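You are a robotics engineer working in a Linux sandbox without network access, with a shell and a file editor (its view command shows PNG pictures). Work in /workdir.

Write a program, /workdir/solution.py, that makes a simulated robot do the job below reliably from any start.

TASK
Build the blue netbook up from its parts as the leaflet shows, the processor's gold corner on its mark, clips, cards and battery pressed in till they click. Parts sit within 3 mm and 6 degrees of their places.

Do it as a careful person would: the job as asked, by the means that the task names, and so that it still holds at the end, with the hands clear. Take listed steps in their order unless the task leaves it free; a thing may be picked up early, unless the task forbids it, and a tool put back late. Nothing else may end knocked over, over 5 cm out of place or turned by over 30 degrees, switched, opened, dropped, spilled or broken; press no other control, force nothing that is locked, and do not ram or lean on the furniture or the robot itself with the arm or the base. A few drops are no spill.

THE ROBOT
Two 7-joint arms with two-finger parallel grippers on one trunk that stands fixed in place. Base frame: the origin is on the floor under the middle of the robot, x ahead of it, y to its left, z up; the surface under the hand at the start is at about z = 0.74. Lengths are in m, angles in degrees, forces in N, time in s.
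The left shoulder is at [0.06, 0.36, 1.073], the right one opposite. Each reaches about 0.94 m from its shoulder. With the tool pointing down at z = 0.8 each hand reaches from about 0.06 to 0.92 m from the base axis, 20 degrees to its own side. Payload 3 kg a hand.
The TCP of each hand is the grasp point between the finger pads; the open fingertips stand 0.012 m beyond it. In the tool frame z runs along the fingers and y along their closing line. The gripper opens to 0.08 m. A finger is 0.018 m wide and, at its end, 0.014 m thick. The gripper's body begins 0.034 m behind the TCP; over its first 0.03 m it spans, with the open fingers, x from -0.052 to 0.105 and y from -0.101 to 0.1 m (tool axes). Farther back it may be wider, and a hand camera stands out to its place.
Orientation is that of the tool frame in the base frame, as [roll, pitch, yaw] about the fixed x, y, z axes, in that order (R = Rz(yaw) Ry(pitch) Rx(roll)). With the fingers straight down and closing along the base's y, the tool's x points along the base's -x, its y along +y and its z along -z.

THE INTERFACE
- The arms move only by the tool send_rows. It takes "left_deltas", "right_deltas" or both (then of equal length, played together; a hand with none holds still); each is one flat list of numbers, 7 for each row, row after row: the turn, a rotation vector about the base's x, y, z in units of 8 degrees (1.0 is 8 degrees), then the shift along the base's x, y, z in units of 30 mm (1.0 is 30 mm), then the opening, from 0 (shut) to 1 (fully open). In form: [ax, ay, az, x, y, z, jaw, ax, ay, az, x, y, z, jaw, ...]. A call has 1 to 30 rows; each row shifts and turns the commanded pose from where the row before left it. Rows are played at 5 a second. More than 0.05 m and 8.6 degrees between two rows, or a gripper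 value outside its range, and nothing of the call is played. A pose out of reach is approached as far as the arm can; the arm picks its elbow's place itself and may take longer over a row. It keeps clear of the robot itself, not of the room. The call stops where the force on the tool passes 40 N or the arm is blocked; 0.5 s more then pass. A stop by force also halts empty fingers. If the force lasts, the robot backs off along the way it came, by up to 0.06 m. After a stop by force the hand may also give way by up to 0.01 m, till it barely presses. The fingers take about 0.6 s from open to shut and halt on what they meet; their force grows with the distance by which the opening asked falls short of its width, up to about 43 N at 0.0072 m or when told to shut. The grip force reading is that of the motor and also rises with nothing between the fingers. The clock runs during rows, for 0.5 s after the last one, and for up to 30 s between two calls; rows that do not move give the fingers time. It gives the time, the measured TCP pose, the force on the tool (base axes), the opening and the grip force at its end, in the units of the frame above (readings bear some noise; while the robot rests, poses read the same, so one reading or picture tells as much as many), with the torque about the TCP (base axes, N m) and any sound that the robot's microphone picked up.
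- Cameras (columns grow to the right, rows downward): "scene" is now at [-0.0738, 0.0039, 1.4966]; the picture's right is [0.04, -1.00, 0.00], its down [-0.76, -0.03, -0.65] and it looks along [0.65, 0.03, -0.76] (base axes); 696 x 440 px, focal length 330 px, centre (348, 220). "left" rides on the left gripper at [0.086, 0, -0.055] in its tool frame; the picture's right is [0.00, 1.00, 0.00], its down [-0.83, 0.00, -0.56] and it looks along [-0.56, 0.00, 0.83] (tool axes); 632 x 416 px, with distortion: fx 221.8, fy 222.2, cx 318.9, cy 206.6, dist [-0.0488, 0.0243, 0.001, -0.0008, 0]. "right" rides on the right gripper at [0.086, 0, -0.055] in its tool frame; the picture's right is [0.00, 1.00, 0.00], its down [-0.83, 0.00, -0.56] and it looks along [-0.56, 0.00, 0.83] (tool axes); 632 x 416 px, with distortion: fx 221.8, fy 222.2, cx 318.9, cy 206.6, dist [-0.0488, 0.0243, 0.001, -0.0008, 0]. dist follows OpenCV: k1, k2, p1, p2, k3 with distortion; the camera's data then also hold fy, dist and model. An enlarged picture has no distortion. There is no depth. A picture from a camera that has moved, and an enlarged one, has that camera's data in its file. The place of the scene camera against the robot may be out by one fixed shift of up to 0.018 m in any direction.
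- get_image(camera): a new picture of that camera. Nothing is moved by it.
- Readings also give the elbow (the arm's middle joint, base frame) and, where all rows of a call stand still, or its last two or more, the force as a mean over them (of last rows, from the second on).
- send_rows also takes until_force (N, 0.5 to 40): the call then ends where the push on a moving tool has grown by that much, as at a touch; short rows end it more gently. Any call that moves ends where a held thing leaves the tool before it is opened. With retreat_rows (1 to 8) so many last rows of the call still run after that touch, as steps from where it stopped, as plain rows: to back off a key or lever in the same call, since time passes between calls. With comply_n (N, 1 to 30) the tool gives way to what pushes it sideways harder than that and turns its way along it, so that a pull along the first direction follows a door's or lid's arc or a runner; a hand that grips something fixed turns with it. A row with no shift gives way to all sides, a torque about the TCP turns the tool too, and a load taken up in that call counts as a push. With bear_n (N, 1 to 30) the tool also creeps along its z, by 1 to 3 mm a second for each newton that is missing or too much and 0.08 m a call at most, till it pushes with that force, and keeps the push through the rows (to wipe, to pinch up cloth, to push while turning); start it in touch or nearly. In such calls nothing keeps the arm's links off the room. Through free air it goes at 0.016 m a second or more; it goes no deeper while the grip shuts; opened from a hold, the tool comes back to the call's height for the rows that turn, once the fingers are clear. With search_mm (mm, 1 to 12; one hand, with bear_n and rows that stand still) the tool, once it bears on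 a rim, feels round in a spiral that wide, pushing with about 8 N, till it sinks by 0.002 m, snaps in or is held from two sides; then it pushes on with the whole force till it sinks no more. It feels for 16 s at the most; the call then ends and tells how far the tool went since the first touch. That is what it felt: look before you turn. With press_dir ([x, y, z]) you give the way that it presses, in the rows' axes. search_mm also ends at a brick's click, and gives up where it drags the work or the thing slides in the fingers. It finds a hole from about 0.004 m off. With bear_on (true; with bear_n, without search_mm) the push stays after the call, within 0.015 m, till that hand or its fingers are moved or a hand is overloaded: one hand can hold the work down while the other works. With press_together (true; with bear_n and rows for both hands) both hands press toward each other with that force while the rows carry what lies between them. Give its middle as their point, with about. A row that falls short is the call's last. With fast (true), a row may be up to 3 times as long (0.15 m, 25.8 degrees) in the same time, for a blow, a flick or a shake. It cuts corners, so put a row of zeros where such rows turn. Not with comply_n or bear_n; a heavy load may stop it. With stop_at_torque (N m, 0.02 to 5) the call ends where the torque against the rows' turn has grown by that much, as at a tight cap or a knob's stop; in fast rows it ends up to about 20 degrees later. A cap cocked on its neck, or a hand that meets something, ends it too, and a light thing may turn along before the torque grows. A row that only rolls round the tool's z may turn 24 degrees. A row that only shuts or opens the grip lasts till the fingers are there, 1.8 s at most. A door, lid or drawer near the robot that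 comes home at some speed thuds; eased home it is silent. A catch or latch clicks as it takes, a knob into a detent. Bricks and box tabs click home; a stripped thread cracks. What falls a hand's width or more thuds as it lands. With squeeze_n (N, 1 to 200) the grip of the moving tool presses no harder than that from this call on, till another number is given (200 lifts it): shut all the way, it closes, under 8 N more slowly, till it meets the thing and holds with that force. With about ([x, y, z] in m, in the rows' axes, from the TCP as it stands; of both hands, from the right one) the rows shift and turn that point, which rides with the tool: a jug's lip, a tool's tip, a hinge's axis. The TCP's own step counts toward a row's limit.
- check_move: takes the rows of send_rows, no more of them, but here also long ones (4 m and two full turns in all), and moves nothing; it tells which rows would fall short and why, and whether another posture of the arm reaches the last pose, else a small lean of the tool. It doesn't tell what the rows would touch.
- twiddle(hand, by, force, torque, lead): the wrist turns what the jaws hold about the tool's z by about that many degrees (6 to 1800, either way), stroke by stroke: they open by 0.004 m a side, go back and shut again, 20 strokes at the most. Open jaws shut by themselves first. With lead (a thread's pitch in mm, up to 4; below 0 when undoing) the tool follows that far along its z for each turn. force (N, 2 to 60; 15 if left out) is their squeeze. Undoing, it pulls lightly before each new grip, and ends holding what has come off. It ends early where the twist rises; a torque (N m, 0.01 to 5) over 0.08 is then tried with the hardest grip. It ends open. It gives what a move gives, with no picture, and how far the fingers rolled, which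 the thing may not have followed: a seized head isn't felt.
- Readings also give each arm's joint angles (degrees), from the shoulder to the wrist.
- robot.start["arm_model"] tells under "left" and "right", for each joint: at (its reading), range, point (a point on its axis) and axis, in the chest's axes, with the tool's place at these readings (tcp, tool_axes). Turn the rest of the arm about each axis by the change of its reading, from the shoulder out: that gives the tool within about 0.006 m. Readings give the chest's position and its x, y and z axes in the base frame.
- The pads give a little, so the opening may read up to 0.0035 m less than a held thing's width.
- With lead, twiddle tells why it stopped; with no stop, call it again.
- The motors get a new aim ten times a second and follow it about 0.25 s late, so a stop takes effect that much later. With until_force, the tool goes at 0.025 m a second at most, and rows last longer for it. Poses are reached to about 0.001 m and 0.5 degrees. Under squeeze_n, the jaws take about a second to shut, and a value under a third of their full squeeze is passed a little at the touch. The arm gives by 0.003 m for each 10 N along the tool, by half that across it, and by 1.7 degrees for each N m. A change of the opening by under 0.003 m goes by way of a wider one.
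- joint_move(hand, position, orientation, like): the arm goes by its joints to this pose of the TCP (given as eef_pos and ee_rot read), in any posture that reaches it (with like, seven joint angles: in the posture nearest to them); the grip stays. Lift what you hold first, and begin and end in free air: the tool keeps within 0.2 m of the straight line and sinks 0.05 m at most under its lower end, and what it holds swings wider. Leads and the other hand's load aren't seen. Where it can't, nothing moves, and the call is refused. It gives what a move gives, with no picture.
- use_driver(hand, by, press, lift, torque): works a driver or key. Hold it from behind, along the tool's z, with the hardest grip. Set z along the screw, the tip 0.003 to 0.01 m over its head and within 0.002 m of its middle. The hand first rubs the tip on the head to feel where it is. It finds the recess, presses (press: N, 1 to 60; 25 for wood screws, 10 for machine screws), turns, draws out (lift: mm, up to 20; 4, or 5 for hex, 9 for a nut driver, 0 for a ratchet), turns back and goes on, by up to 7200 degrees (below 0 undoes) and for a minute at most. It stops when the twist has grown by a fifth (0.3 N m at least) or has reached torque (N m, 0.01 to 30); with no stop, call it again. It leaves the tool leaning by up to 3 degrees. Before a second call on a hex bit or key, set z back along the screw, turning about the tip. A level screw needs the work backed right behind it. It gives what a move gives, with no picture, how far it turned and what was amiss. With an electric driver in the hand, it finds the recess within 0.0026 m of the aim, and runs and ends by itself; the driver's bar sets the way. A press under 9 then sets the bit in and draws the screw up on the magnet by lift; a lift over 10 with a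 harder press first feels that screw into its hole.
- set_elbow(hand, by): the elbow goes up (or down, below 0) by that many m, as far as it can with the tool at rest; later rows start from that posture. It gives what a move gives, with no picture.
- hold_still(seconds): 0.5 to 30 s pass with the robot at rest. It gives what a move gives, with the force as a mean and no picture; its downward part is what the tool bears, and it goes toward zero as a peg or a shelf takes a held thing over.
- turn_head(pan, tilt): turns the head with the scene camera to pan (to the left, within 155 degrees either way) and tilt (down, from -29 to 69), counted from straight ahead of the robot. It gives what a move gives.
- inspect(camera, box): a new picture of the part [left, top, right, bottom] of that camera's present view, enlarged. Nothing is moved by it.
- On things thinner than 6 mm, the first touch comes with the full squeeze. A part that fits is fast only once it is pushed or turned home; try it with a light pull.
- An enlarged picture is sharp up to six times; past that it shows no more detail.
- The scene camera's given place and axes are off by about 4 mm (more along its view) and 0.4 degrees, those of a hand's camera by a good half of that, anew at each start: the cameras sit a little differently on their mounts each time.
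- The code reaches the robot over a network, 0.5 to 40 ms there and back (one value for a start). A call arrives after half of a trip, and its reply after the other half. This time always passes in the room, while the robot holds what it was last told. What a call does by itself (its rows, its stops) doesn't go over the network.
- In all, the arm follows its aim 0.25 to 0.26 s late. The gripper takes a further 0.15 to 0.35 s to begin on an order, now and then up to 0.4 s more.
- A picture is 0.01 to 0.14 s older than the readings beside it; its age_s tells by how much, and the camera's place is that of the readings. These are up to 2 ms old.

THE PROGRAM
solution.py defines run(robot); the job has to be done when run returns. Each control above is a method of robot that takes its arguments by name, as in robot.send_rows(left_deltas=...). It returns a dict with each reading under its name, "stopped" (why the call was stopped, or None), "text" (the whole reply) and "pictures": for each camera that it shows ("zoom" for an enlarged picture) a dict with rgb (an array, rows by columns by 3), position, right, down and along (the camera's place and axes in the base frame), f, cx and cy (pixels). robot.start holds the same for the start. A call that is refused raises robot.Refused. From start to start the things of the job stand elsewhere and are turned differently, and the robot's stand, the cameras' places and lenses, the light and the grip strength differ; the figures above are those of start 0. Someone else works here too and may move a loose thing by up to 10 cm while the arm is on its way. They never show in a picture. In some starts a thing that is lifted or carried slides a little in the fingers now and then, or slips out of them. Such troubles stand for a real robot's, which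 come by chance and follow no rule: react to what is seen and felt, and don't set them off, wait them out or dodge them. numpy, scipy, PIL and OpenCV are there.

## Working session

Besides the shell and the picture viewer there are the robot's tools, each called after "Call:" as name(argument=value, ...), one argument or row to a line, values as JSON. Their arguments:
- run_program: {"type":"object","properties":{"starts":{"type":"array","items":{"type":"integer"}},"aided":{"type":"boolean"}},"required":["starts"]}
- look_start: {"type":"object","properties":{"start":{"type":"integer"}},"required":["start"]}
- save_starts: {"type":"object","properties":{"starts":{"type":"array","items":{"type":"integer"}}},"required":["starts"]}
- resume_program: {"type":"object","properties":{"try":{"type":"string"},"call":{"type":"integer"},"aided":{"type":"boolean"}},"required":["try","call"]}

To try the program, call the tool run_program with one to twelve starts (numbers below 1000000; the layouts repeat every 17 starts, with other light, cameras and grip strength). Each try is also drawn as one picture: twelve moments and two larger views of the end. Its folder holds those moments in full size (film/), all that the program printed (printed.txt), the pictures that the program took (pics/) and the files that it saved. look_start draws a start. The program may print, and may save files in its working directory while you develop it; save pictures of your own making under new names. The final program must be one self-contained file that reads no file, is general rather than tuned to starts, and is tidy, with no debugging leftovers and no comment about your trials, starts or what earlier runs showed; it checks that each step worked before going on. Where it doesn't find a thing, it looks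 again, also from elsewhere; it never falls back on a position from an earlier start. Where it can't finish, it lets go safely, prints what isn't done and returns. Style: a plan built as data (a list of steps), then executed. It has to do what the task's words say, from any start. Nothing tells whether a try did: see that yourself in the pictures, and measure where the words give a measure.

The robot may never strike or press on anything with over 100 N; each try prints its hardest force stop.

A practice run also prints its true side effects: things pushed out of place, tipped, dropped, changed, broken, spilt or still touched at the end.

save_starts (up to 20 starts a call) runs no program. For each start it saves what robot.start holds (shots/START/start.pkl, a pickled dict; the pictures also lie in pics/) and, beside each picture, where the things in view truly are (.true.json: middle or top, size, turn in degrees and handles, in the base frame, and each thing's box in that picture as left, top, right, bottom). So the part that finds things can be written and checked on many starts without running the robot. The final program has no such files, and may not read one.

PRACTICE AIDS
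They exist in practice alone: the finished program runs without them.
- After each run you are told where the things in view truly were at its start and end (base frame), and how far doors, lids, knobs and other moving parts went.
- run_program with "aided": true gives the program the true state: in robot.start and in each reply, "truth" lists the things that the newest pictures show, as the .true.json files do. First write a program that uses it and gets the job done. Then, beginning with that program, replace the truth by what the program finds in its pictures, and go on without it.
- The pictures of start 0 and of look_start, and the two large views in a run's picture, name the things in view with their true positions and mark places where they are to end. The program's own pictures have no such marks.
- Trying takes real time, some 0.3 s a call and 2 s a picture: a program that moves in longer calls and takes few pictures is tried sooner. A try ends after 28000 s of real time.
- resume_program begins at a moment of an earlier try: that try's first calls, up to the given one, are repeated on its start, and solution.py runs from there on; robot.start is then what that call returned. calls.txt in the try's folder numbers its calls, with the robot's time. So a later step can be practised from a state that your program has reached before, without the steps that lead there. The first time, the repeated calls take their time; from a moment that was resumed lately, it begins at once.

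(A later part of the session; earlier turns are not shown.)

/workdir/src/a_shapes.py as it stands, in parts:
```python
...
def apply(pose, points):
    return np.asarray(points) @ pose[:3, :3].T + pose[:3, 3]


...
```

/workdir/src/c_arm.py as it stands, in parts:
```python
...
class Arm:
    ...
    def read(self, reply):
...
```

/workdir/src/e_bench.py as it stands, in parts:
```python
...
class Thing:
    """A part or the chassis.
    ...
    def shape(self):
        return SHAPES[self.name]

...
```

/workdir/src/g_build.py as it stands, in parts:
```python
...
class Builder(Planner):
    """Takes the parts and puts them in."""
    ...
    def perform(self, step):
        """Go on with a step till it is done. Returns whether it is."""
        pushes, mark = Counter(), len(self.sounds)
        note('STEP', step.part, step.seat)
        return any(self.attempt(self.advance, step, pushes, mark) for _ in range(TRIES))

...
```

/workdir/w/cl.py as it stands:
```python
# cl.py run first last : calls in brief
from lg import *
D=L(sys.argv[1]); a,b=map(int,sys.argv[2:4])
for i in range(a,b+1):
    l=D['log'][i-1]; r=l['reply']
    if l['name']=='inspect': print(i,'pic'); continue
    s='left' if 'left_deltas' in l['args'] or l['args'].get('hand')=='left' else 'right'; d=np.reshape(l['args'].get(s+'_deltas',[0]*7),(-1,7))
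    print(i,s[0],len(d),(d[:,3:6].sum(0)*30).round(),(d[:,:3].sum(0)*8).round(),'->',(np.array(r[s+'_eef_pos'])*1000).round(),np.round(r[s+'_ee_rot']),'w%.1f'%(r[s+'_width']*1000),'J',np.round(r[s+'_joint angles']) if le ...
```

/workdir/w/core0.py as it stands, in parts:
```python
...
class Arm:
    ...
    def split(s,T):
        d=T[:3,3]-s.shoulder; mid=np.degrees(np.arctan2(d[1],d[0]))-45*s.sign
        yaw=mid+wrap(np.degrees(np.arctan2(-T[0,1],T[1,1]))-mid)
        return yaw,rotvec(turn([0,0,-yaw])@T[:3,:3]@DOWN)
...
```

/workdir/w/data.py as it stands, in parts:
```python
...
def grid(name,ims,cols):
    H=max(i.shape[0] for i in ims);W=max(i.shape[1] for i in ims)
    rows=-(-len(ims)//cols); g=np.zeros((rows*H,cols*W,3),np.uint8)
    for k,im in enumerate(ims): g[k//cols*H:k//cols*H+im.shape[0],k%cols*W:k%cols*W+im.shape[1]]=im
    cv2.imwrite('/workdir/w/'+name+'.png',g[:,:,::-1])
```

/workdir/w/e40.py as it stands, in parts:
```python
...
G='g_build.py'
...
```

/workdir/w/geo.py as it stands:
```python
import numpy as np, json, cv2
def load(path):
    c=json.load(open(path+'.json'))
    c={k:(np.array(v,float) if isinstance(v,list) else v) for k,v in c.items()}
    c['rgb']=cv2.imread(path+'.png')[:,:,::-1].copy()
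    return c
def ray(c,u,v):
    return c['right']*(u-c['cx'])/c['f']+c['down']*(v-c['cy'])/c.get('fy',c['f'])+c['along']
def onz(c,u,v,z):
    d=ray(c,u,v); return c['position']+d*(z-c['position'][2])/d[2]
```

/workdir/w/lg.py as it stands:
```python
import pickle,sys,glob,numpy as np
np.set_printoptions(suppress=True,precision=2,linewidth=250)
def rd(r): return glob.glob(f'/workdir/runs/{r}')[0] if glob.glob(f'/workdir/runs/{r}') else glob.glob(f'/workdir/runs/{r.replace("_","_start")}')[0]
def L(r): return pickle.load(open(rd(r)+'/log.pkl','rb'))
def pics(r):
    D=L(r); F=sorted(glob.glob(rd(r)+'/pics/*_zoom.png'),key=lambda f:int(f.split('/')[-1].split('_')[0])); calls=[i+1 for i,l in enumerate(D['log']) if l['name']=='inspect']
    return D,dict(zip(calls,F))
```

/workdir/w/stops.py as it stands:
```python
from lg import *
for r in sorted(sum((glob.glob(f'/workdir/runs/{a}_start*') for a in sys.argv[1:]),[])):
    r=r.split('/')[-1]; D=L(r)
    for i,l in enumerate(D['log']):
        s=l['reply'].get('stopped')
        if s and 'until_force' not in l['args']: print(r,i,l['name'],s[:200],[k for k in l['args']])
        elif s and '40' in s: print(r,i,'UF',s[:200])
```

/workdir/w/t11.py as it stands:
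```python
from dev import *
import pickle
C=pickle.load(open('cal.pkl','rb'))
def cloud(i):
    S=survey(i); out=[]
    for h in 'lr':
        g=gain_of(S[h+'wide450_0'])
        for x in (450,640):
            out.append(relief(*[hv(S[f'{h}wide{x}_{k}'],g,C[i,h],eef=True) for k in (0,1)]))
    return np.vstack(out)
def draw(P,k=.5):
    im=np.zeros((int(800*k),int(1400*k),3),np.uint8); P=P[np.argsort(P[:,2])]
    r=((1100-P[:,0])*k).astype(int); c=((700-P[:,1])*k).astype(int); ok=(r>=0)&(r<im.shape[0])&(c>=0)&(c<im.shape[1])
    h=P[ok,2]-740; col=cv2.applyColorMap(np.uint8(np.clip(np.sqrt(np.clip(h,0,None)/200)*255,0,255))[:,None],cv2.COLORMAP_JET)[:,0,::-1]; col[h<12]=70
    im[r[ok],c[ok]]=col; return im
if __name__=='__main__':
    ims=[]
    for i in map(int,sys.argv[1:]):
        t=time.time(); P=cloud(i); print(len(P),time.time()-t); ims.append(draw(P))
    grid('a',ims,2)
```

View /workdir/w/a.png

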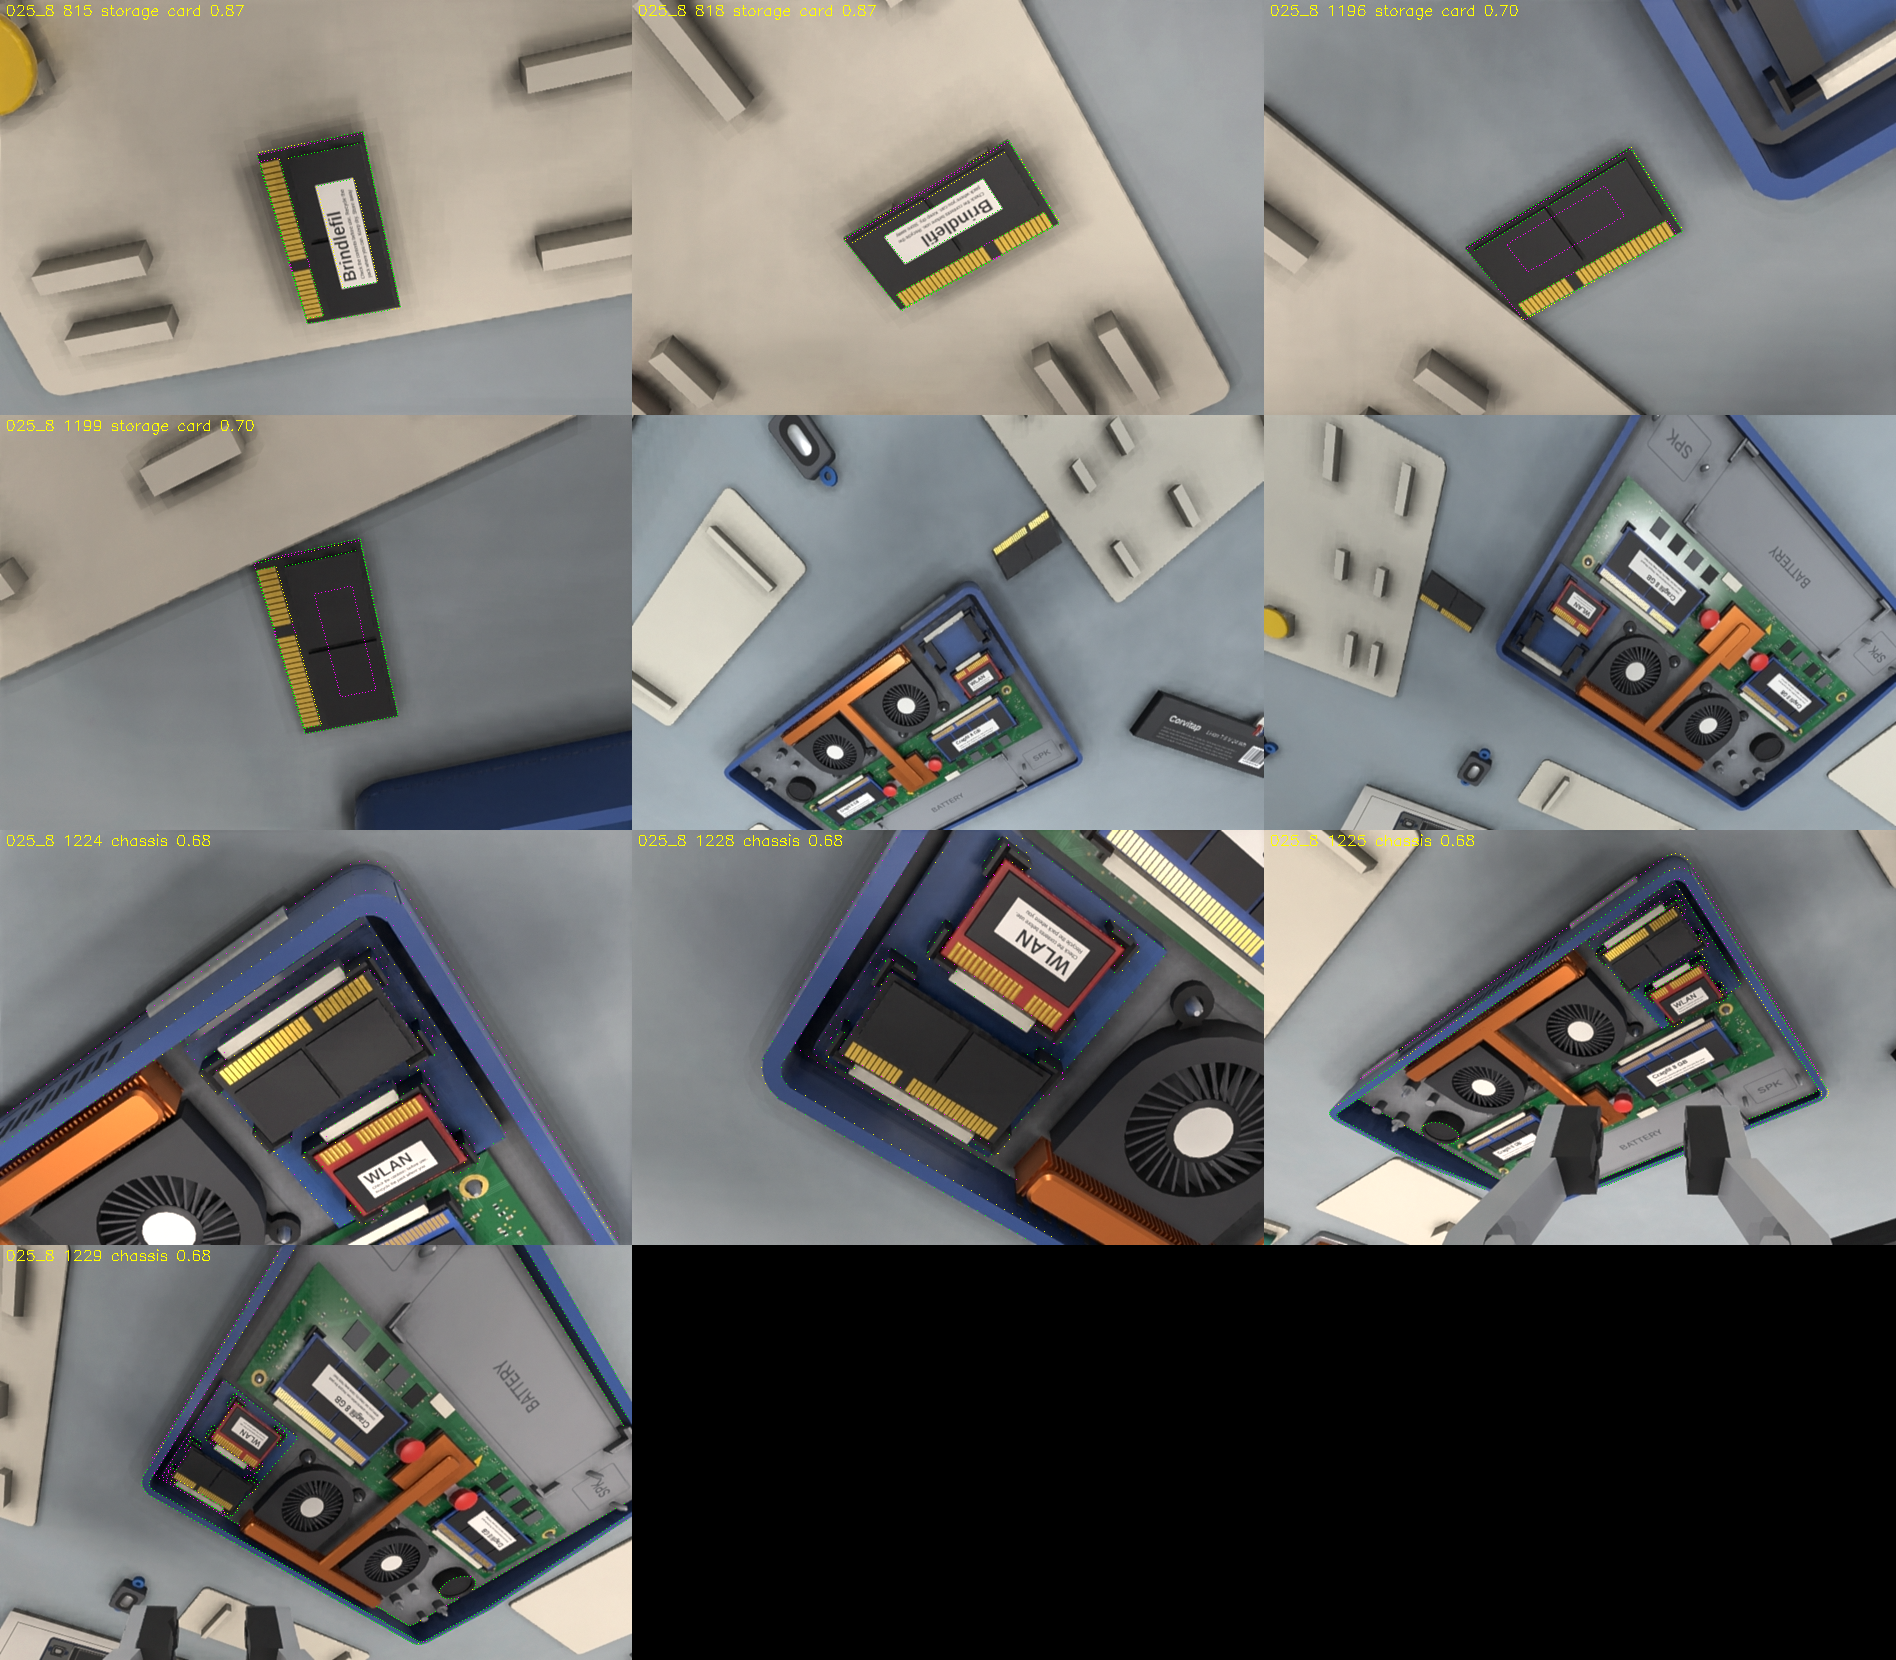

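```bash
cd /workdir && awk '/STEP clip/{f=1} /STEP FAILED clip/{exit} f' runs/025_start11/notes.txt | grep -v -E 'follow|  seen' | cut -c1-180 | head -36; echo; grep -B9 -A3 "doesn't get there" runs/025_start5/notes.txt | grep -v follow | cut -c1-170 | head -60; cd w; python3 stops.py 025 2>&1 | tail -12 | cut -c1-250
```

```text
 318  549 STEP clip (-26, 0, 8.7)
 327  565  examine clip 0.96 [ 749.88 -240.16   -0.34   -0.7    -0.66    0.  ] 0.96 0.66
 327  565  move right 0.00 (0, 0, 1, 0, 12) 0.00 0 0
 332  571  three [ 749.9  -240.15   -0.38   -0.77   -0.67   -0.  ]
 332  571  close 0.92 [-0.14  0.47 -0.  ] 0.00
 335  577  grip -1.10 [-0.75 -0.19  0.2  -0.1   0.   -0.3 ] [-0.8  0.7 -0.5]
 338  584 INJECT clip [596.  98. 786.]
 339  586 SETBACK the clip slipped out of the fingers
 345  593   seek clip 1.90 [604.  78. 756.   5.   8.   0.]
 345  593   seek clip 1.89 [604.  78. 756.   6.   6.   0.]
 353  608  examine clip 0.74 [604.06  79.41  15.58  19.69   7.29  -1.01] 21.00 0.67
 353  608  tumbled 0.81 [604.2   79.94  15.54  25.45   3.95   7.86] 25.73 0.70
 359  639   seek chassis 1.65 [595.  99. 740.  -0.  -0. -86.]
 408  693 SETBACK the clip can't be got at
 416  732  examine clip 0.84 [604.18  79.99  15.34  23.81   6.87  -1.35] 24.78 0.69
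 422  745   seek chassis 1.56 [595.  99. 740.  -0.  -0. -86.]
 471  799 SETBACK the clip can't be got at
 479  836  examine clip 0.95 [603.93  79.85  16.    25.11   6.64  -1.47] 25.98 0.49
 485  850   seek chassis 1.63 [595.  99. 740.   0.  -0. -86.]
 534  905 SETBACK the clip can't be got at
 542  944  examine clip 0.88 [603.84  79.81  15.91  24.32   6.87  -1.38] 25.27 0.62
 542  944  righting right (0, 0, 1, 0, 12) 8 2.29 0.00 0.00 [ 415.43 -240.    742.52   23.43  -17.51 -104.51]
 545  952  three [603.92  79.77  15.71  24.27   6.88  -1.37]
 545  952  close 0.62 [ 0.11 -0.01 -0.  ] 15.69
 547  956  grip 8.20 [-0.12  0.34  7.09  0.18 -0.25  0.02] [ 0.4 -0.4  0. ]
 549  958 SETBACK the clip wasn't gripped
 558  968  examine clip 0.84 [604.07  79.54  15.77  22.78   6.63  -1.34] 23.73 0.62
 558  968  righting right (0, 0, 1, 0, 12) 8 2.41 0.00 0.00 [ 415.4  -240.    742.38   22.09  -16.38 -105.17]
 561  978  three [604.05  79.55  15.88  22.84   6.64  -1.34]
 561  978  close 0.53 [-0.16  0.15 -0.  ] 15.96
 564  982  grip 8.10 [ 0.11  0.28  6.81  0.21 -0.04 -0.14] [-0.2  0.2  0.5]
 566  985 SETBACK the clip wasn't gripped
 574  993  examine clip 0.81 [604.1   79.48  15.63  22.65   5.9   -1.48] 23.41 0.64
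 580 1006   seek chassis 1.55 [595.  99. 740.   0.  -0. -86.]
 629 1061 SETBACK the clip can't be got at
 637 1099  examine clip 0.91 [603.82  79.6   15.88  23.84   6.76  -1.36] 24.78 0.66

 418  667  grip -0.80 [ 0.82 -0.   -0.2  -0.1   0.2  -0.2 ] [0.1 1.2 0.9]
 421  672 INJECT clip [539. -17. 787.]
 422  674 SETBACK the clip slipped out of the fingers
 428  682   seek clip 1.73 [572. -45. 742.   6.   0.  -0.]
 428  682   seek clip 1.71 [572. -45. 742.   6.  -0.  -0.]
 434  698  examine clip 0.90 [572.04 -45.09  -0.42   3.07  -0.67  -0.04] 3.14 0.34
 434  698  move left 12.03 (0, 0, 1, 0, 12) 30.00 1.83 0
 441  728  three [571.98 -45.23  -0.11   2.97  -0.66  -0.04]
 441  728  close 0.96 [-0.03 -0.21  0.  ] 0.00
 445  732 SETBACK the hand doesn't get there
 453  742  examine clip 0.82 [572.14 -45.47  -0.03   0.96  -1.13  -0.04] 1.48 0.23
 453  742  move left 10.53 (0, 0, 1, 0, 12) 30.00 1.84 0
 457  762  three [572.07 -45.32   0.03   1.01  -1.15  -0.04]
 457  762  close 1.00 [-0.11 -0.06 -0.  ] 0.00
 461  766 SETBACK the hand doesn't get there
 469  776  examine clip 0.84 [571.92 -45.45   0.01   1.65  -1.11  -0.04] 1.98 0.26
 469  776  move left 10.56 (0, 0, 1, 0, 12) 30.00 1.71 0
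 473  796  three [571.8  -45.31   0.04   1.77  -1.23  -0.04]
 473  796  close 1.00 [-0.21 -0.11 -0.  ] 0.00
 477  800 SETBACK the hand doesn't get there
 484  809  examine clip 0.76 [572.08 -45.39   0.18   1.47  -1.13  -0.04] 1.85 0.29
 484  809  move left 10.43 (0, 0, 1, 0, 12) 30.00 1.62 0
 488  829  three [571.91 -45.16   0.18   1.58  -1.2   -0.04]
 488  829  close 1.00 [-0.18 -0.2   0.  ] 0.00
 492  834 SETBACK the hand doesn't get there
 500  844  examine clip 0.71 [572.05 -45.47   0.01   1.55  -0.96  -0.04] 1.82 0.26
 500  844  move left 10.48 (0, 0, 1, 0, 12) 30.00 1.64 0
 504  865  three [571.9  -45.39   0.23   1.59  -1.11  -0.04]
025_start1 117 send_rows stopped in row 1 (left hand): the held thing left the tool; the commanded pose is now the measured one ['left_deltas']
025_start11 235 send_rows stopped in row 21 (left hand): the held thing left the tool; the commanded pose is now the measured one ['left_deltas']
025_start3 575 send_rows stopped in row 4 (right hand): the held thing left the tool; the commanded pose is now the measured one ['right_deltas']
025_start5 443 send_rows stopped in row 2 (left hand): the force on the tool passed its limit at 45 N (the readings are from after the stop); the commanded pose is now the measured one ['left_deltas']
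025_start5 459 send_rows stopped in row 2 (left hand): the force on the tool passed its limit at 44 N (the readings are from after the stop); the commanded pose is now the measured one ['left_deltas']
025_start5 476 send_rows stopped in row 2 (left hand): the force on the tool passed its limit at 43 N (the readings are from after the stop); the commanded pose is now the measured one ['left_deltas']
025_start5 490 send_rows stopped in row 2 (left hand): the force on the tool passed its limit at 41 N (the readings are from after the stop); the commanded pose is now the measured one ['left_deltas']
025_start8 863 send_rows stopped in row 2 (left hand): the force on the tool passed its limit at 44 N (the readings are from after the stop); the commanded pose is now the measured one ['left_deltas']
025_start8 865 send_rows stopped in row 2 (left hand): the force on the tool passed its limit at 45 N (the readings are from after the stop); the commanded pose is now the measured one ['left_deltas']
025_start8 1449 send_rows stopped in row 4 (right hand): the held thing left the tool; the commanded pose is now the measured one ['right_deltas']
```

```bash
cd /workdir && for s in 8 2; do awk '/STEP fan/{f=1} /STEP heat/{exit} f' runs/025_start$s/notes.txt | grep -E 'fan|relay|drag|move|slid|touch' | cut -c1-150 | head -40; echo; done; grep -B12 -A6 "clip can't" runs/025_start1/notes.txt | grep -E 'clip|relay|drag|move' | cut -c1-150
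```

```text
 179  289 STEP fan (-40, 46.9, 10)
 185  302  examine fan 0.91 [666.23 345.76  -0.26   0.14  -0.12 -95.55] 0.16 0.73
 185  302  move left 0.00 (0, 2, 4, 90, 52) 0.00 0 0
 216  342  examine fan 0.93 [604.52 145.76   9.91   0.22  -0.22 -95.75] 0.27 0.63
 216  342  seat fan [-0.19  0.4  -0.1   0.27  0.01  0.21] True
 216  342 STEP fan (40, 46.9, 10)
 222  354  examine fan 0.93 [856.99 384.51  -0.48  -0.31  -0.18  20.75] 0.36 0.75
 275  422   seen fan 1.79 [857. 385. 740.  -0.  -0.  21.]
 275  422 SETBACK the fan can't be got at
 284  464  examine fan 0.89 [856.69 384.54  -0.25  -0.26  -0.03  20.79] 0.26 0.73
 337  530   seen fan 1.79 [857. 385. 740.  -0.  -0.  21.]
 337  530 SETBACK the fan can't be got at
 346  575  examine fan 0.89 [856.62 384.68   0.06  -0.38   0.02  20.8 ] 0.38 0.72
 399  635   seen fan 1.80 [858. 385. 740.  -0.  -0.  21.]
 399  635 SETBACK the fan can't be got at
 408  678  examine fan 0.90 [856.61 384.56  -0.22  -0.17  -0.11  20.86] 0.20 0.74
 414  695  relay battery left 2.49 (0, 0, 5, 0, 42) 15.00 [ 387.5  -115.67  740.     -0.     -0.   -150.  ]
 436  741  examine fan 0.90 [856.59 384.5   -0.11  -0.24  -0.01  20.81] 0.24 0.71
 436  741  drag left 37.00 [-120.    0.    0.]
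 440  760  touch [-95.7   12.49 -72.57   0.07  -0.13   0.17] [0.4 0.2 0.1] [] 0
 442  770  slid [-0.83  0.25 -0.66 -0.03  0.07  0.16] [1.4 0.1 4.6] [] 0
 450  781  examine fan 0.91 [737.02 384.86  -0.26  -0.68  -0.24  21.29] 0.71 0.73
 450  781  move left 2.00 (0, -4.2, 5, 90, 52) 0.00 0 1.00
 461  801 INJECT fan [638. 164. 790.]
 462  805 SETBACK the fan slipped out of the fingers
 468  812   seek fan 1.72 [676. 204. 756.  -7.  27. -38.]
 468  812   seek fan 1.55 [676. 203. 756.  14.  23.  52.]
 474  850  examine fan 0.79 [676.13 203.6   16.01  -6.29  27.28 -37.68] 27.48 0.74
 474  850  move left 5.16 (0, -4.2, 5, 90, 52) 0.00 0 1.00
 503  893  examine fan 0.88 [595.48  65.84   9.75   0.42  -0.15 -95.9 ] 0.39 0.62
 503  893  seat fan [-0.33 -0.28 -0.26  0.35  0.19  0.18] True

 157  244 STEP fan (-40, 46.9, 10)
 166  263  examine fan 0.85 [724.85 275.03   0.01  -0.07  -0.08 -84.11] 0.09 0.74
 166  263  move left 0.00 (0, 2, 4, 90, 52) 0.00 0 0
 177  279 INJECT fan [686. 121. 791.]
 178  283 SETBACK the fan slipped out of the fingers
 184  291   seek fan 1.68 [697. 159. 763.   7.  -6. -88.]
 184  291   seek fan 1.67 [696. 159. 763.   7.  -5. -88.]
 192  329  examine fan 0.78 [696.4  158.71  23.62   7.06  -5.94 -87.71] 8.35 0.45
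 192  329  move left 0.27 (0, 2, 4, 90, 52) 0.00 0 0
 228  374  examine fan 0.89 [679.35  99.13   9.84   0.25  -0.41 -91.71] 0.43 0.64
 228  374  seat fan [ 0.56  0.03 -0.2   0.4  -0.09 -0.79] True
 228  374 STEP fan (40, 46.9, 10)
 234  387  examine fan 0.88 [904.1  334.66   0.    -0.04  -0.01 -73.89] 0.04 0.73
 287  454   seen fan 1.73 [904. 335. 740.   0.   0. -74.]
 287  454 SETBACK the fan can't be got at
 296  498  examine fan 0.88 [904.16 334.76  -0.02   0.05   0.   -73.85] 0.05 0.74
 302  512  relay battery left 1.95 (-25, 0, 5, 0, 42) 8.00 [ 447.5   384.33  740.     -0.     -0.   -150.  ]
 326  560  examine fan 0.87 [904.33 334.53  -0.5   -0.04  -0.27 -74.01] 0.25 0.71
 326  560  drag left 37.00 [-69.28  40.     0.  ]
 330  575  touch [-54.35  41.38 -40.87   0.08   0.03  -0.02] [-0.2 -0.8 -0.1] [] 0
 332  582  slid [ 0.86 -0.32  0.94  0.08  0.23 -0.02] [1.8 0.6 3.9] [] 0
 339  593  examine fan 0.82 [834.1  374.87   0.03  -0.22   0.04 -73.73] 0.20 0.72
 339  593  move left 3.94 (0, -4.2, 5, 90, 52) 0.00 0 1.00
 351  611 INJECT fan [724. 129. 790.]
 352  615 SETBACK the fan slipped out of the fingers
 358  623   seek fan 1.74 [753. 186. 741.  -0.  -0. -83.]
 358  623   seek fan 1.72 [753. 186. 740.  -0.  -0. -83.]
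 364  661  examine fan 0.75 [753.13 186.17   0.42   0.4    0.04 -82.61] 0.37 0.74
 364  661  move left 2.00 (0, -4.2, 5, 90, 52) 0.00 0 1.00
 397  703  examine fan 0.88 [678.27  17.64  10.     0.07  -0.12 -90.4 ] 0.12 0.63
 397  703  seat fan [-0.77  0.02 -0.01  0.12 -0.02  0.75] True

 358  575  examine clip 1.00 [ 867.4  -337.64   -0.86    0.11   -1.65    0.  ] 1.65 0.35
 413  661   seen clip 1.94 [ 867. -338.  740.    0.   -0.   -0.]
 413  661 SETBACK the clip can't be got at
 419  700  examine clip 0.98 [ 867.08 -337.91   -0.14   -0.21   -1.22    0.  ] 1.24 0.57
 419  700  move right 2.48 (0, 0, 1, 0, 12) 8.00 0 0
 429  716 INJECT clip [615. -59. 787.]
```

```bash
cd /workdir/w && ls *.py | tr '\n' ' '; ls ../shots | tr '\n' ' '; cat data.py | head -30; cat t27.py | head -40; python3 cl.py 025_11 545 548 | cut -c1-170;  python3 cl.py 025_5 440 444 | cut -c1-170
```

```text
ba.py cl.py core0.py data.py dev.py drop.py e40.py e41.py ed.py geo.py inject.py js.py lg.py mont.py mount.py only4.py ortho.py ov.py pl.py real.py sheet.py sky.py snd.py st.py stops.py t1.py t10.py t11.py t12.py t13.py t14.py t15.py t16.py t17.py t18.py t19.py t2.py t20.py t21.py t22.py t23.py t24.py t25.py t26.py t27.py t3.py t30.py t31.py t32.py t33.py t4.py t40.py t5.py t6.py t7.py t8.py t9.py top.py xlib.py 0 1 10 11 12 13 14 15 16 2 3 4 5 6 7 8 9 import glob,pickle,json,cv2,numpy as np
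from geo import load
def survey(i):
    d=[x for x in glob.glob(f'/workdir/runs/00[89]_start{i}')][0]
    L=[l for l in pickle.load(open(d+'/log.pkl','rb')) if 'pic' in l]
    F=sorted(glob.glob(d+'/pics/*_zoom.png')); out={}
    for l,f in zip(L,F): out[l['side'][0]+l['tag']]=dict(load(f[:-4]),tool=l['pose'])
    for k,f in enumerate(F[len(L):]): out[f'scene{k}']=load(f[:-4])
    return out
def truth(i): return json.load(open(f'/workdir/shots/{i}/pics/000_scene.true.json'))['things']
def grid(name,ims,cols):
    H=max(i.shape[0] for i in ims);W=max(i.shape[1] for i in ims)
    rows=-(-len(ims)//cols); g=np.zeros((rows*H,cols*W,3),np.uint8)
    for k,im in enumerate(ims): g[k//cols*H:k//cols*H+im.shape[0],k%cols*W:k%cols*W+im.shape[1]]=im
    cv2.imwrite('/workdir/w/'+name+'.png',g[:,:,::-1])
from t14 import *
from scipy.optimize import linprog
import multiprocessing as mp
def settle(b,t,x,y,yaw,rng):
    S=t.shape; pts=np.vstack([b.obstacles(t,500),level_grid(np.arange(x-90,x+90,4),np.arange(y-90,y+90,4),740).reshape(-1,3)])
    for _ in range(12):
        P=at(x,y,0,yaw)@at(*-S.middle[:2]); q=apply(inv(P),pts); m=(np.abs(q[:,:2]-S.middle[:2])<(S.high-S.low)[:2]/2).all(1); q=q[m]
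        if KINDS[t.name].turns==ROUND: q=q[norm(q[:,:2],axis=1)<S.radius]
        A=np.c_[q[:,:2]-S.middle[:2],np.ones(len(q))]; r=linprog([0,0,1],A_ub=-A,b_ub=-q[:,2],bounds=[(-2,2),(-2,2),(None,None)]).x
        g=norm(r[:2])
        if g<0.55: break
        d=turn([0,0,yaw])[:2,:2]@(-r[:2]/g)*3; x+=d[0]; y+=d[1]
    else: return None
    ax=np.array([r[1],-r[0],0])/(g+1e-9)*np.degrees(np.arctan(g))
    return at(x,y,r[2],yaw)@twist([0,0,0,*ax])@at(*-S.middle[:2],-S.low[2])
def job(i):
    b=bench(i); rng=np.random.default_rng(i); out=[]
    for step in PLAN:
        base=next(t for t in b.things if t.name==step.base); loose=[t for t in b.things if t.name==step.part and not t.built_in]
        if not loose: continue
        t=loose[0]; goal=base.pose@at(*step.seat); p0=t.pose
        if step.part not in('main board','heat sink','battery'):
          for _ in range(2):
            d=p0[:2,3]-goal[:2,3]; xy=goal[:2,3]+d/norm(d)*rng.uniform(0,1)**1.5*90+rng.normal(0,10,2)
            p=settle(b,t,*xy,yaw_of(goal)+rng.normal(0,35),rng)
            if p is None: continue
            t.pose=p; miss=inv(goal)@p
            res='seat' if norm(miss[:2,3])<6 and norm(turn_of(miss[:3,:3]))<15 else 'pick' if b.picks(t,p) else 'pinch' if hasattr(b,'pinch') and b.pinch(t) else 'drag' if b.drag(t) else 'NONE'
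            out.append((i,step.part,res,(inv(b.chassis.pose)@p)[:3,3].round(),round(tilt_of(p))))
        t.pose,t.built_in=goal,True
    return out
if __name__=='__main__':
    with mp.Pool(2) as pool: R=sum(pool.map(job,map(int,sys.argv[1:])),[])
    print(Counter(r[2] for r in R))
    for r in sorted(R,key=lambda r:r[1]):
        if r[2]=='NONE': print(r)
545 pic
546 r 2 [ -0.   0. -19.] [-0. -0. -0.] -> [606.  75. 781.] [180.   0. -75.] w20.2 J    
547 r 11 [  0.   0. -11.] [0. 0. 0.] -> [605.  74. 777.] [180.   0. -75.] w20.2 J  stopped in row 7 (right hand): the force on the tool changed by as muc  
548 r 1 [0. 0. 0.] [0. 0. 0.] -> [605.  74. 777.] [180.   0. -75.] w23.9 J    
440 r 1 [0 0 0] [0 0 0] -> [ 331. -499. 1002.] [ 180.    0. -180.] w0.0 J    
441 pic
442 l 3 [ -0.  -0. -21.] [-3.  1.  0.] -> [573. -46. 776.] [-179.  -30.  105.] w20.4 J    
443 l 2 [-1.  0. -9.] [ 0. -0.  0.] -> [574. -47. 775.] [-180.  -30.  105.] w20.7 J    
444 l 2 [-1.  2. -8.] [ 0. -0.  0.] -> [575. -48. 775.] [-179.  -30.  105.] w20.1 J  stopped in row 2 (left hand): the force on the tool passed its limit a  
```

```bash
cd /workdir/w && cat > replay.py <<'EOF'
# replay a dev run's log through the sources it ran with; pickles the builder's state at chosen calls
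import sys,pickle,glob,numpy as np,copy
from lg import *
from geo import load
class Stop(BaseException): pass
def state(run,call,src='/workdir/old/run025.py',start=None):
    D,F=pics(run); LOGGED=D['log']; G={'__name__':'sol'}
    import types; m=types.ModuleType('sol'); sys.modules['sol']=m; G=m.__dict__
    exec(compile(open(src).read(),src,'exec'),G); G['note']=lambda *a:None
    class R:
        Refused=KeyError; k=0
        start=pickle.load(open('/workdir/shots/%s/start.pkl'%run.split('_')[1],'rb'))
        def __getattr__(s,name):
            def c(**kw):
                if R.k>=call: raise Stop
                l=LOGGED[R.k]; R.k+=1
                assert l['name']==name,(R.k,l['name'],name)
                r=dict(l['reply'])
                if name=='inspect': r['pictures']={'zoom':load(F[R.k][:-4])}
                return r
            return c
    b=G['Builder'](R())
    try:
        for step in G['PLAN']: b.perform(step)
    except Stop: pass
    return b
if __name__=='__main__':
    run,call=sys.argv[1],int(sys.argv[2]); b=state(run,call)
    pickle.dump(dict(cloud=b.cloud,marks=b.marks,things=[(t.name,t.pose,t.built_in) for t in b.things],poses=[a.pose for a in b.arms],camera=[a.camera for a in b.arms]),open(f'state_{run}_{call}.pkl','wb'))
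    print(len(b.cloud),len(b.marks),[t.name for t in b.things])
EOF
cd .. && cat src/[a-y]_*.py > old/run025.py && cd w && (OMP_NUM_THREADS=1 python3 replay.py 025_8 60 & OMP_NUM_THREADS=1 python3 replay.py 025_2 60; wait) 2>&1 | tail; sed -n 1,30p t14.py; head -30 ../runs/025_start8/notes.txt | cut -c1-120 | sed -n '1,3p;20,24p'
```

```text
  File "/workdir/old/run025.py", line 1615, in advance
    self.survey(self.chassis and step.part)
    ~~~~~~~~~~~^^^^^^^^^^^^^^^^^^^^^^^^^^^^
  File "/workdir/old/run025.py", line 1065, in survey
    chassis = self.chassis or self.tune(arm, wide, details)
                              ~~~~~~~~~^^^^^^^^^^^^^^^^^^^^
  File "/workdir/old/run025.py", line 1048, in tune
    note('tuned', arm.side, miss, six(arm.mount), six(chassis.pose))
                                  ^^^
NameError: name 'six' is not defined
# offline: planner on the surveyed layouts
from t11 import *
import dev
def note(*a): pass
dev.note=note
class FakeRobot: pass
def bench(i):
    r=FakeRobot(); r.start=pickle.load(open(f'/workdir/shots/{i}/start.pkl','rb')); b=Planner(r)
    try: b.things,b.cloud,b.marks=pickle.load(open(f'/tmp/c{i}.pkl','rb')); b.things=[Thing(*t) for t in b.things]; b.chassis=b.things[0]; return b
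    except FileNotFoundError: pass
    S=survey(i); b.tune=lambda *a: Thing('chassis',C[i],True)
    def overlook(arm,shift=0):
        h=arm.side[0]; g=gain_of(S[h+'wide450_0']); f=lambda k:hv(S[h+k],g,C[i,h])
        return [(f(f'wide{x}_0'),f(f'wide{x}_1')) for x in (450,640)],[f(k) for k in ('half450_0','half450_1','half640_0','half640_1')]
    b.overlook=overlook; b.survey(); pickle.dump(([(t.name,t.pose,t.built_in,t.merit) for t in b.things],b.cloud,b.marks),open(f'/tmp/c{i}.pkl','wb')); return b
def show(m): return '%s%.0f'%(m.pick.arm.side[0],m.cost)+('p%.0f'%tilt_of(m.pick.hand) if tilt_of(m.pick.hand)>1 else '')+('d%.0f'%m.place.lift if m.place.lift>1.5 else '')
if __name__=='__main__':
  for i in map(int,sys.argv[1:]):
    b=bench(i); line=[]; T=truth(i); t0=time.time()
    for step in PLAN:
        base=next(t for t in b.things if t.name==step.base); loose=[t for t in b.things if t.name==step.part and not t.built_in]
        if not loose: line.append(step.part[:4]+' MISSING'); continue
        t=loose[0]; goal=base.pose@at(*step.seat)
        ok=[x for x in T if NAMES[t.name] in x['name'] and norm(np.array(x['centre'][:2])*1000-t.middle[:2])<10]
        tag=step.part[:3]+('' if ok or t.name=='battery' else '?')+' '
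        try: b.standpoints_round(b.arm_for(t),t.middle,150+.7*t.shape.radius,26)
        except Setback: tag+='NOVIEW '
        try:
          for _ in range(4):
            picks,places=b.picks(t,t.pose),b.places(t,goal); m=best_move(picks,places)
   0    0 STEP main board (0, -10, 11.6)
  29   32 tuned left 0.36 [ 3.11  0.67  0.81  0.02  0.06 -0.02] [552.55 109.99 740.     0.    -0.   -96.06]
  66   81 tuned right 0.33 [ 2.65 -0.93  0.16 -0.    0.12 -0.09] [552.78 110.13 740.    -0.    -0.   -96.03]
  81  134  move left 0.00 (0, 0, 7.4, 90, 55.6) 0.00 0 0
  84  140  three [748.18 115.51  11.21  -0.22  -0.04  78.13]
  84  140  close 0.82 [-0.07 -0.12  0.04] 11.00
  88  146  grip -1.10 [-0.3  -0.42  0.6  -0.2   0.   -0.18] [-0.4  0.3  0.1]
  96  156   in hand 0.79 [-0.03  0.09 -0.13  0.17 -0.13  0.13]
```

```bash
cd /workdir/w && python3 ov.py 025_5 434 441 && cp a.png b.png
```

```text
(no output)
```

View /workdir/w/b.png

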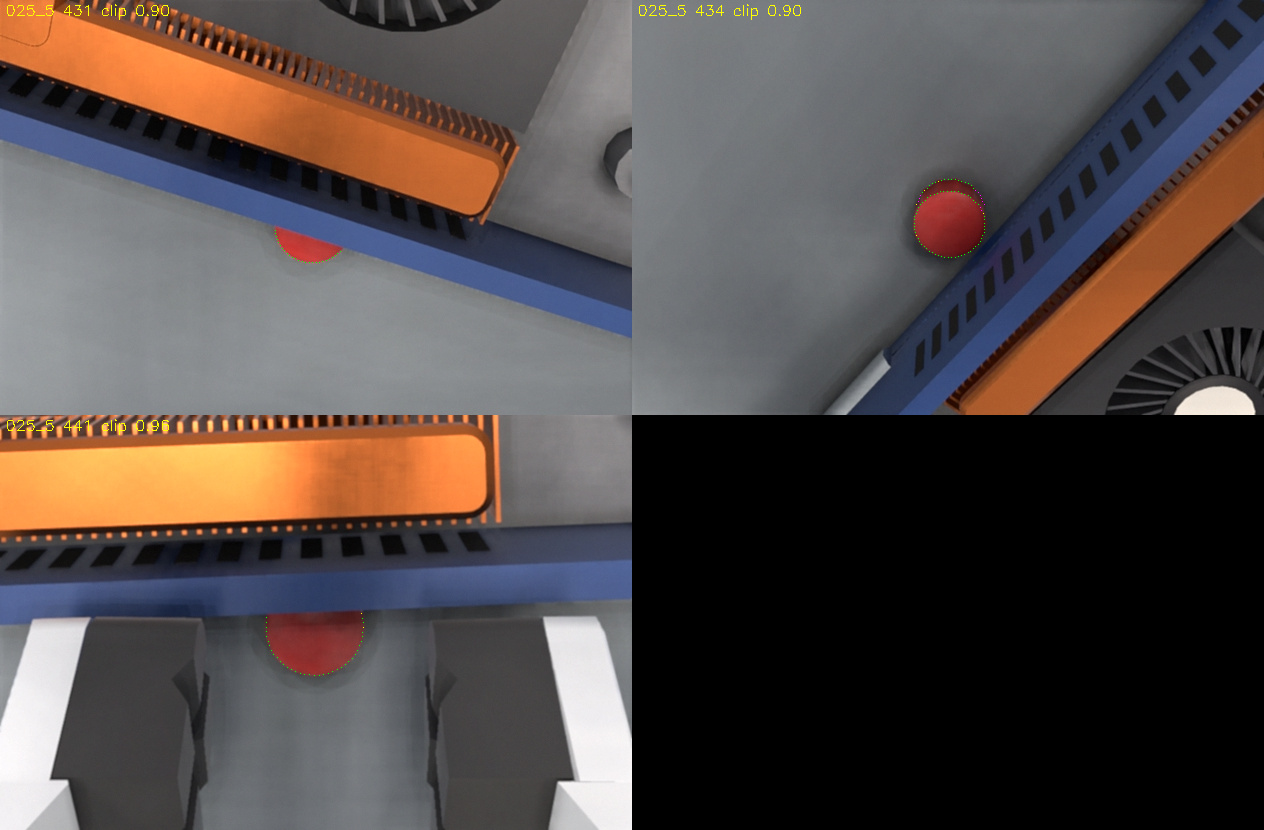

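```bash
cd /workdir/w && sed -i "s/G\['note'\]=lambda \*a:None/G['note']=G['six']=lambda *a:np.zeros(6)/" replay.py && (OMP_NUM_THREADS=1 python3 replay.py 025_8 80 & OMP_NUM_THREADS=1 python3 replay.py 025_2 80; wait) 2>&1 | tail -5; cat > st8.py <<'EOF'
from dev import *
import pickle
def note(*a): pass
class FakeRobot: pass
def restore(run,call):
    r=FakeRobot(); r.start=pickle.load(open('/workdir/shots/%s/start.pkl'%run.split('_')[1],'rb')); b=Builder(r); S=pickle.load(open(f'state_{run}_{call}.pkl','rb'))
    b.things=[Thing(*t) for t in S['things']]; b.chassis=b.things[0]; b.cloud,b.marks=S['cloud'],S['marks']; return b
def plot(b,x0=300,x1=1050,y0=-100,y1=600,s=1.3):
    im=np.full((int((x1-x0)*s),int((y1-y0)*s),3),255,np.uint8); P=lambda p:(int((y1-p[1])*s),int((x1-p[0])*s))
    for p in b.marks: cv2.circle(im,P(p),2,(200,200,200),-1)
    for t in b.things:
        for p in apply(t.pose,t.shape.points[::3]): cv2.circle(im,P(p),0,(0,0,0),-1)
    for p in b.cloud[np.argsort(b.cloud[:,2])]: cv2.circle(im,P(p),3,tuple(int(v) for v in cv2.applyColorMap(np.uint8([[min(255,(p[2]-740)*1.2)]]),cv2.COLORMAP_JET)[0,0,::-1]),-1)
    return im
if __name__=='__main__':
    grid('a',[plot(restore(r,80)) for r in ('025_8','025_2')],2)
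EOF
python3 st8.py
```

```text
9867 5997 ['chassis', 'clock cell', 'clip', 'clip', 'wireless card', 'USB board', 'fan', 'battery', 'memory module', 'fan', 'memory module', 'heat sink', 'main board', 'processor', 'speaker', 'storage card']
10054 5408 ['chassis', 'clock cell', 'clip', 'clip', 'memory module', 'wireless card', 'memory module', 'heat sink', 'fan', 'USB board', 'storage card', 'fan', 'speaker', 'main board', 'speaker', 'processor', 'battery']
```

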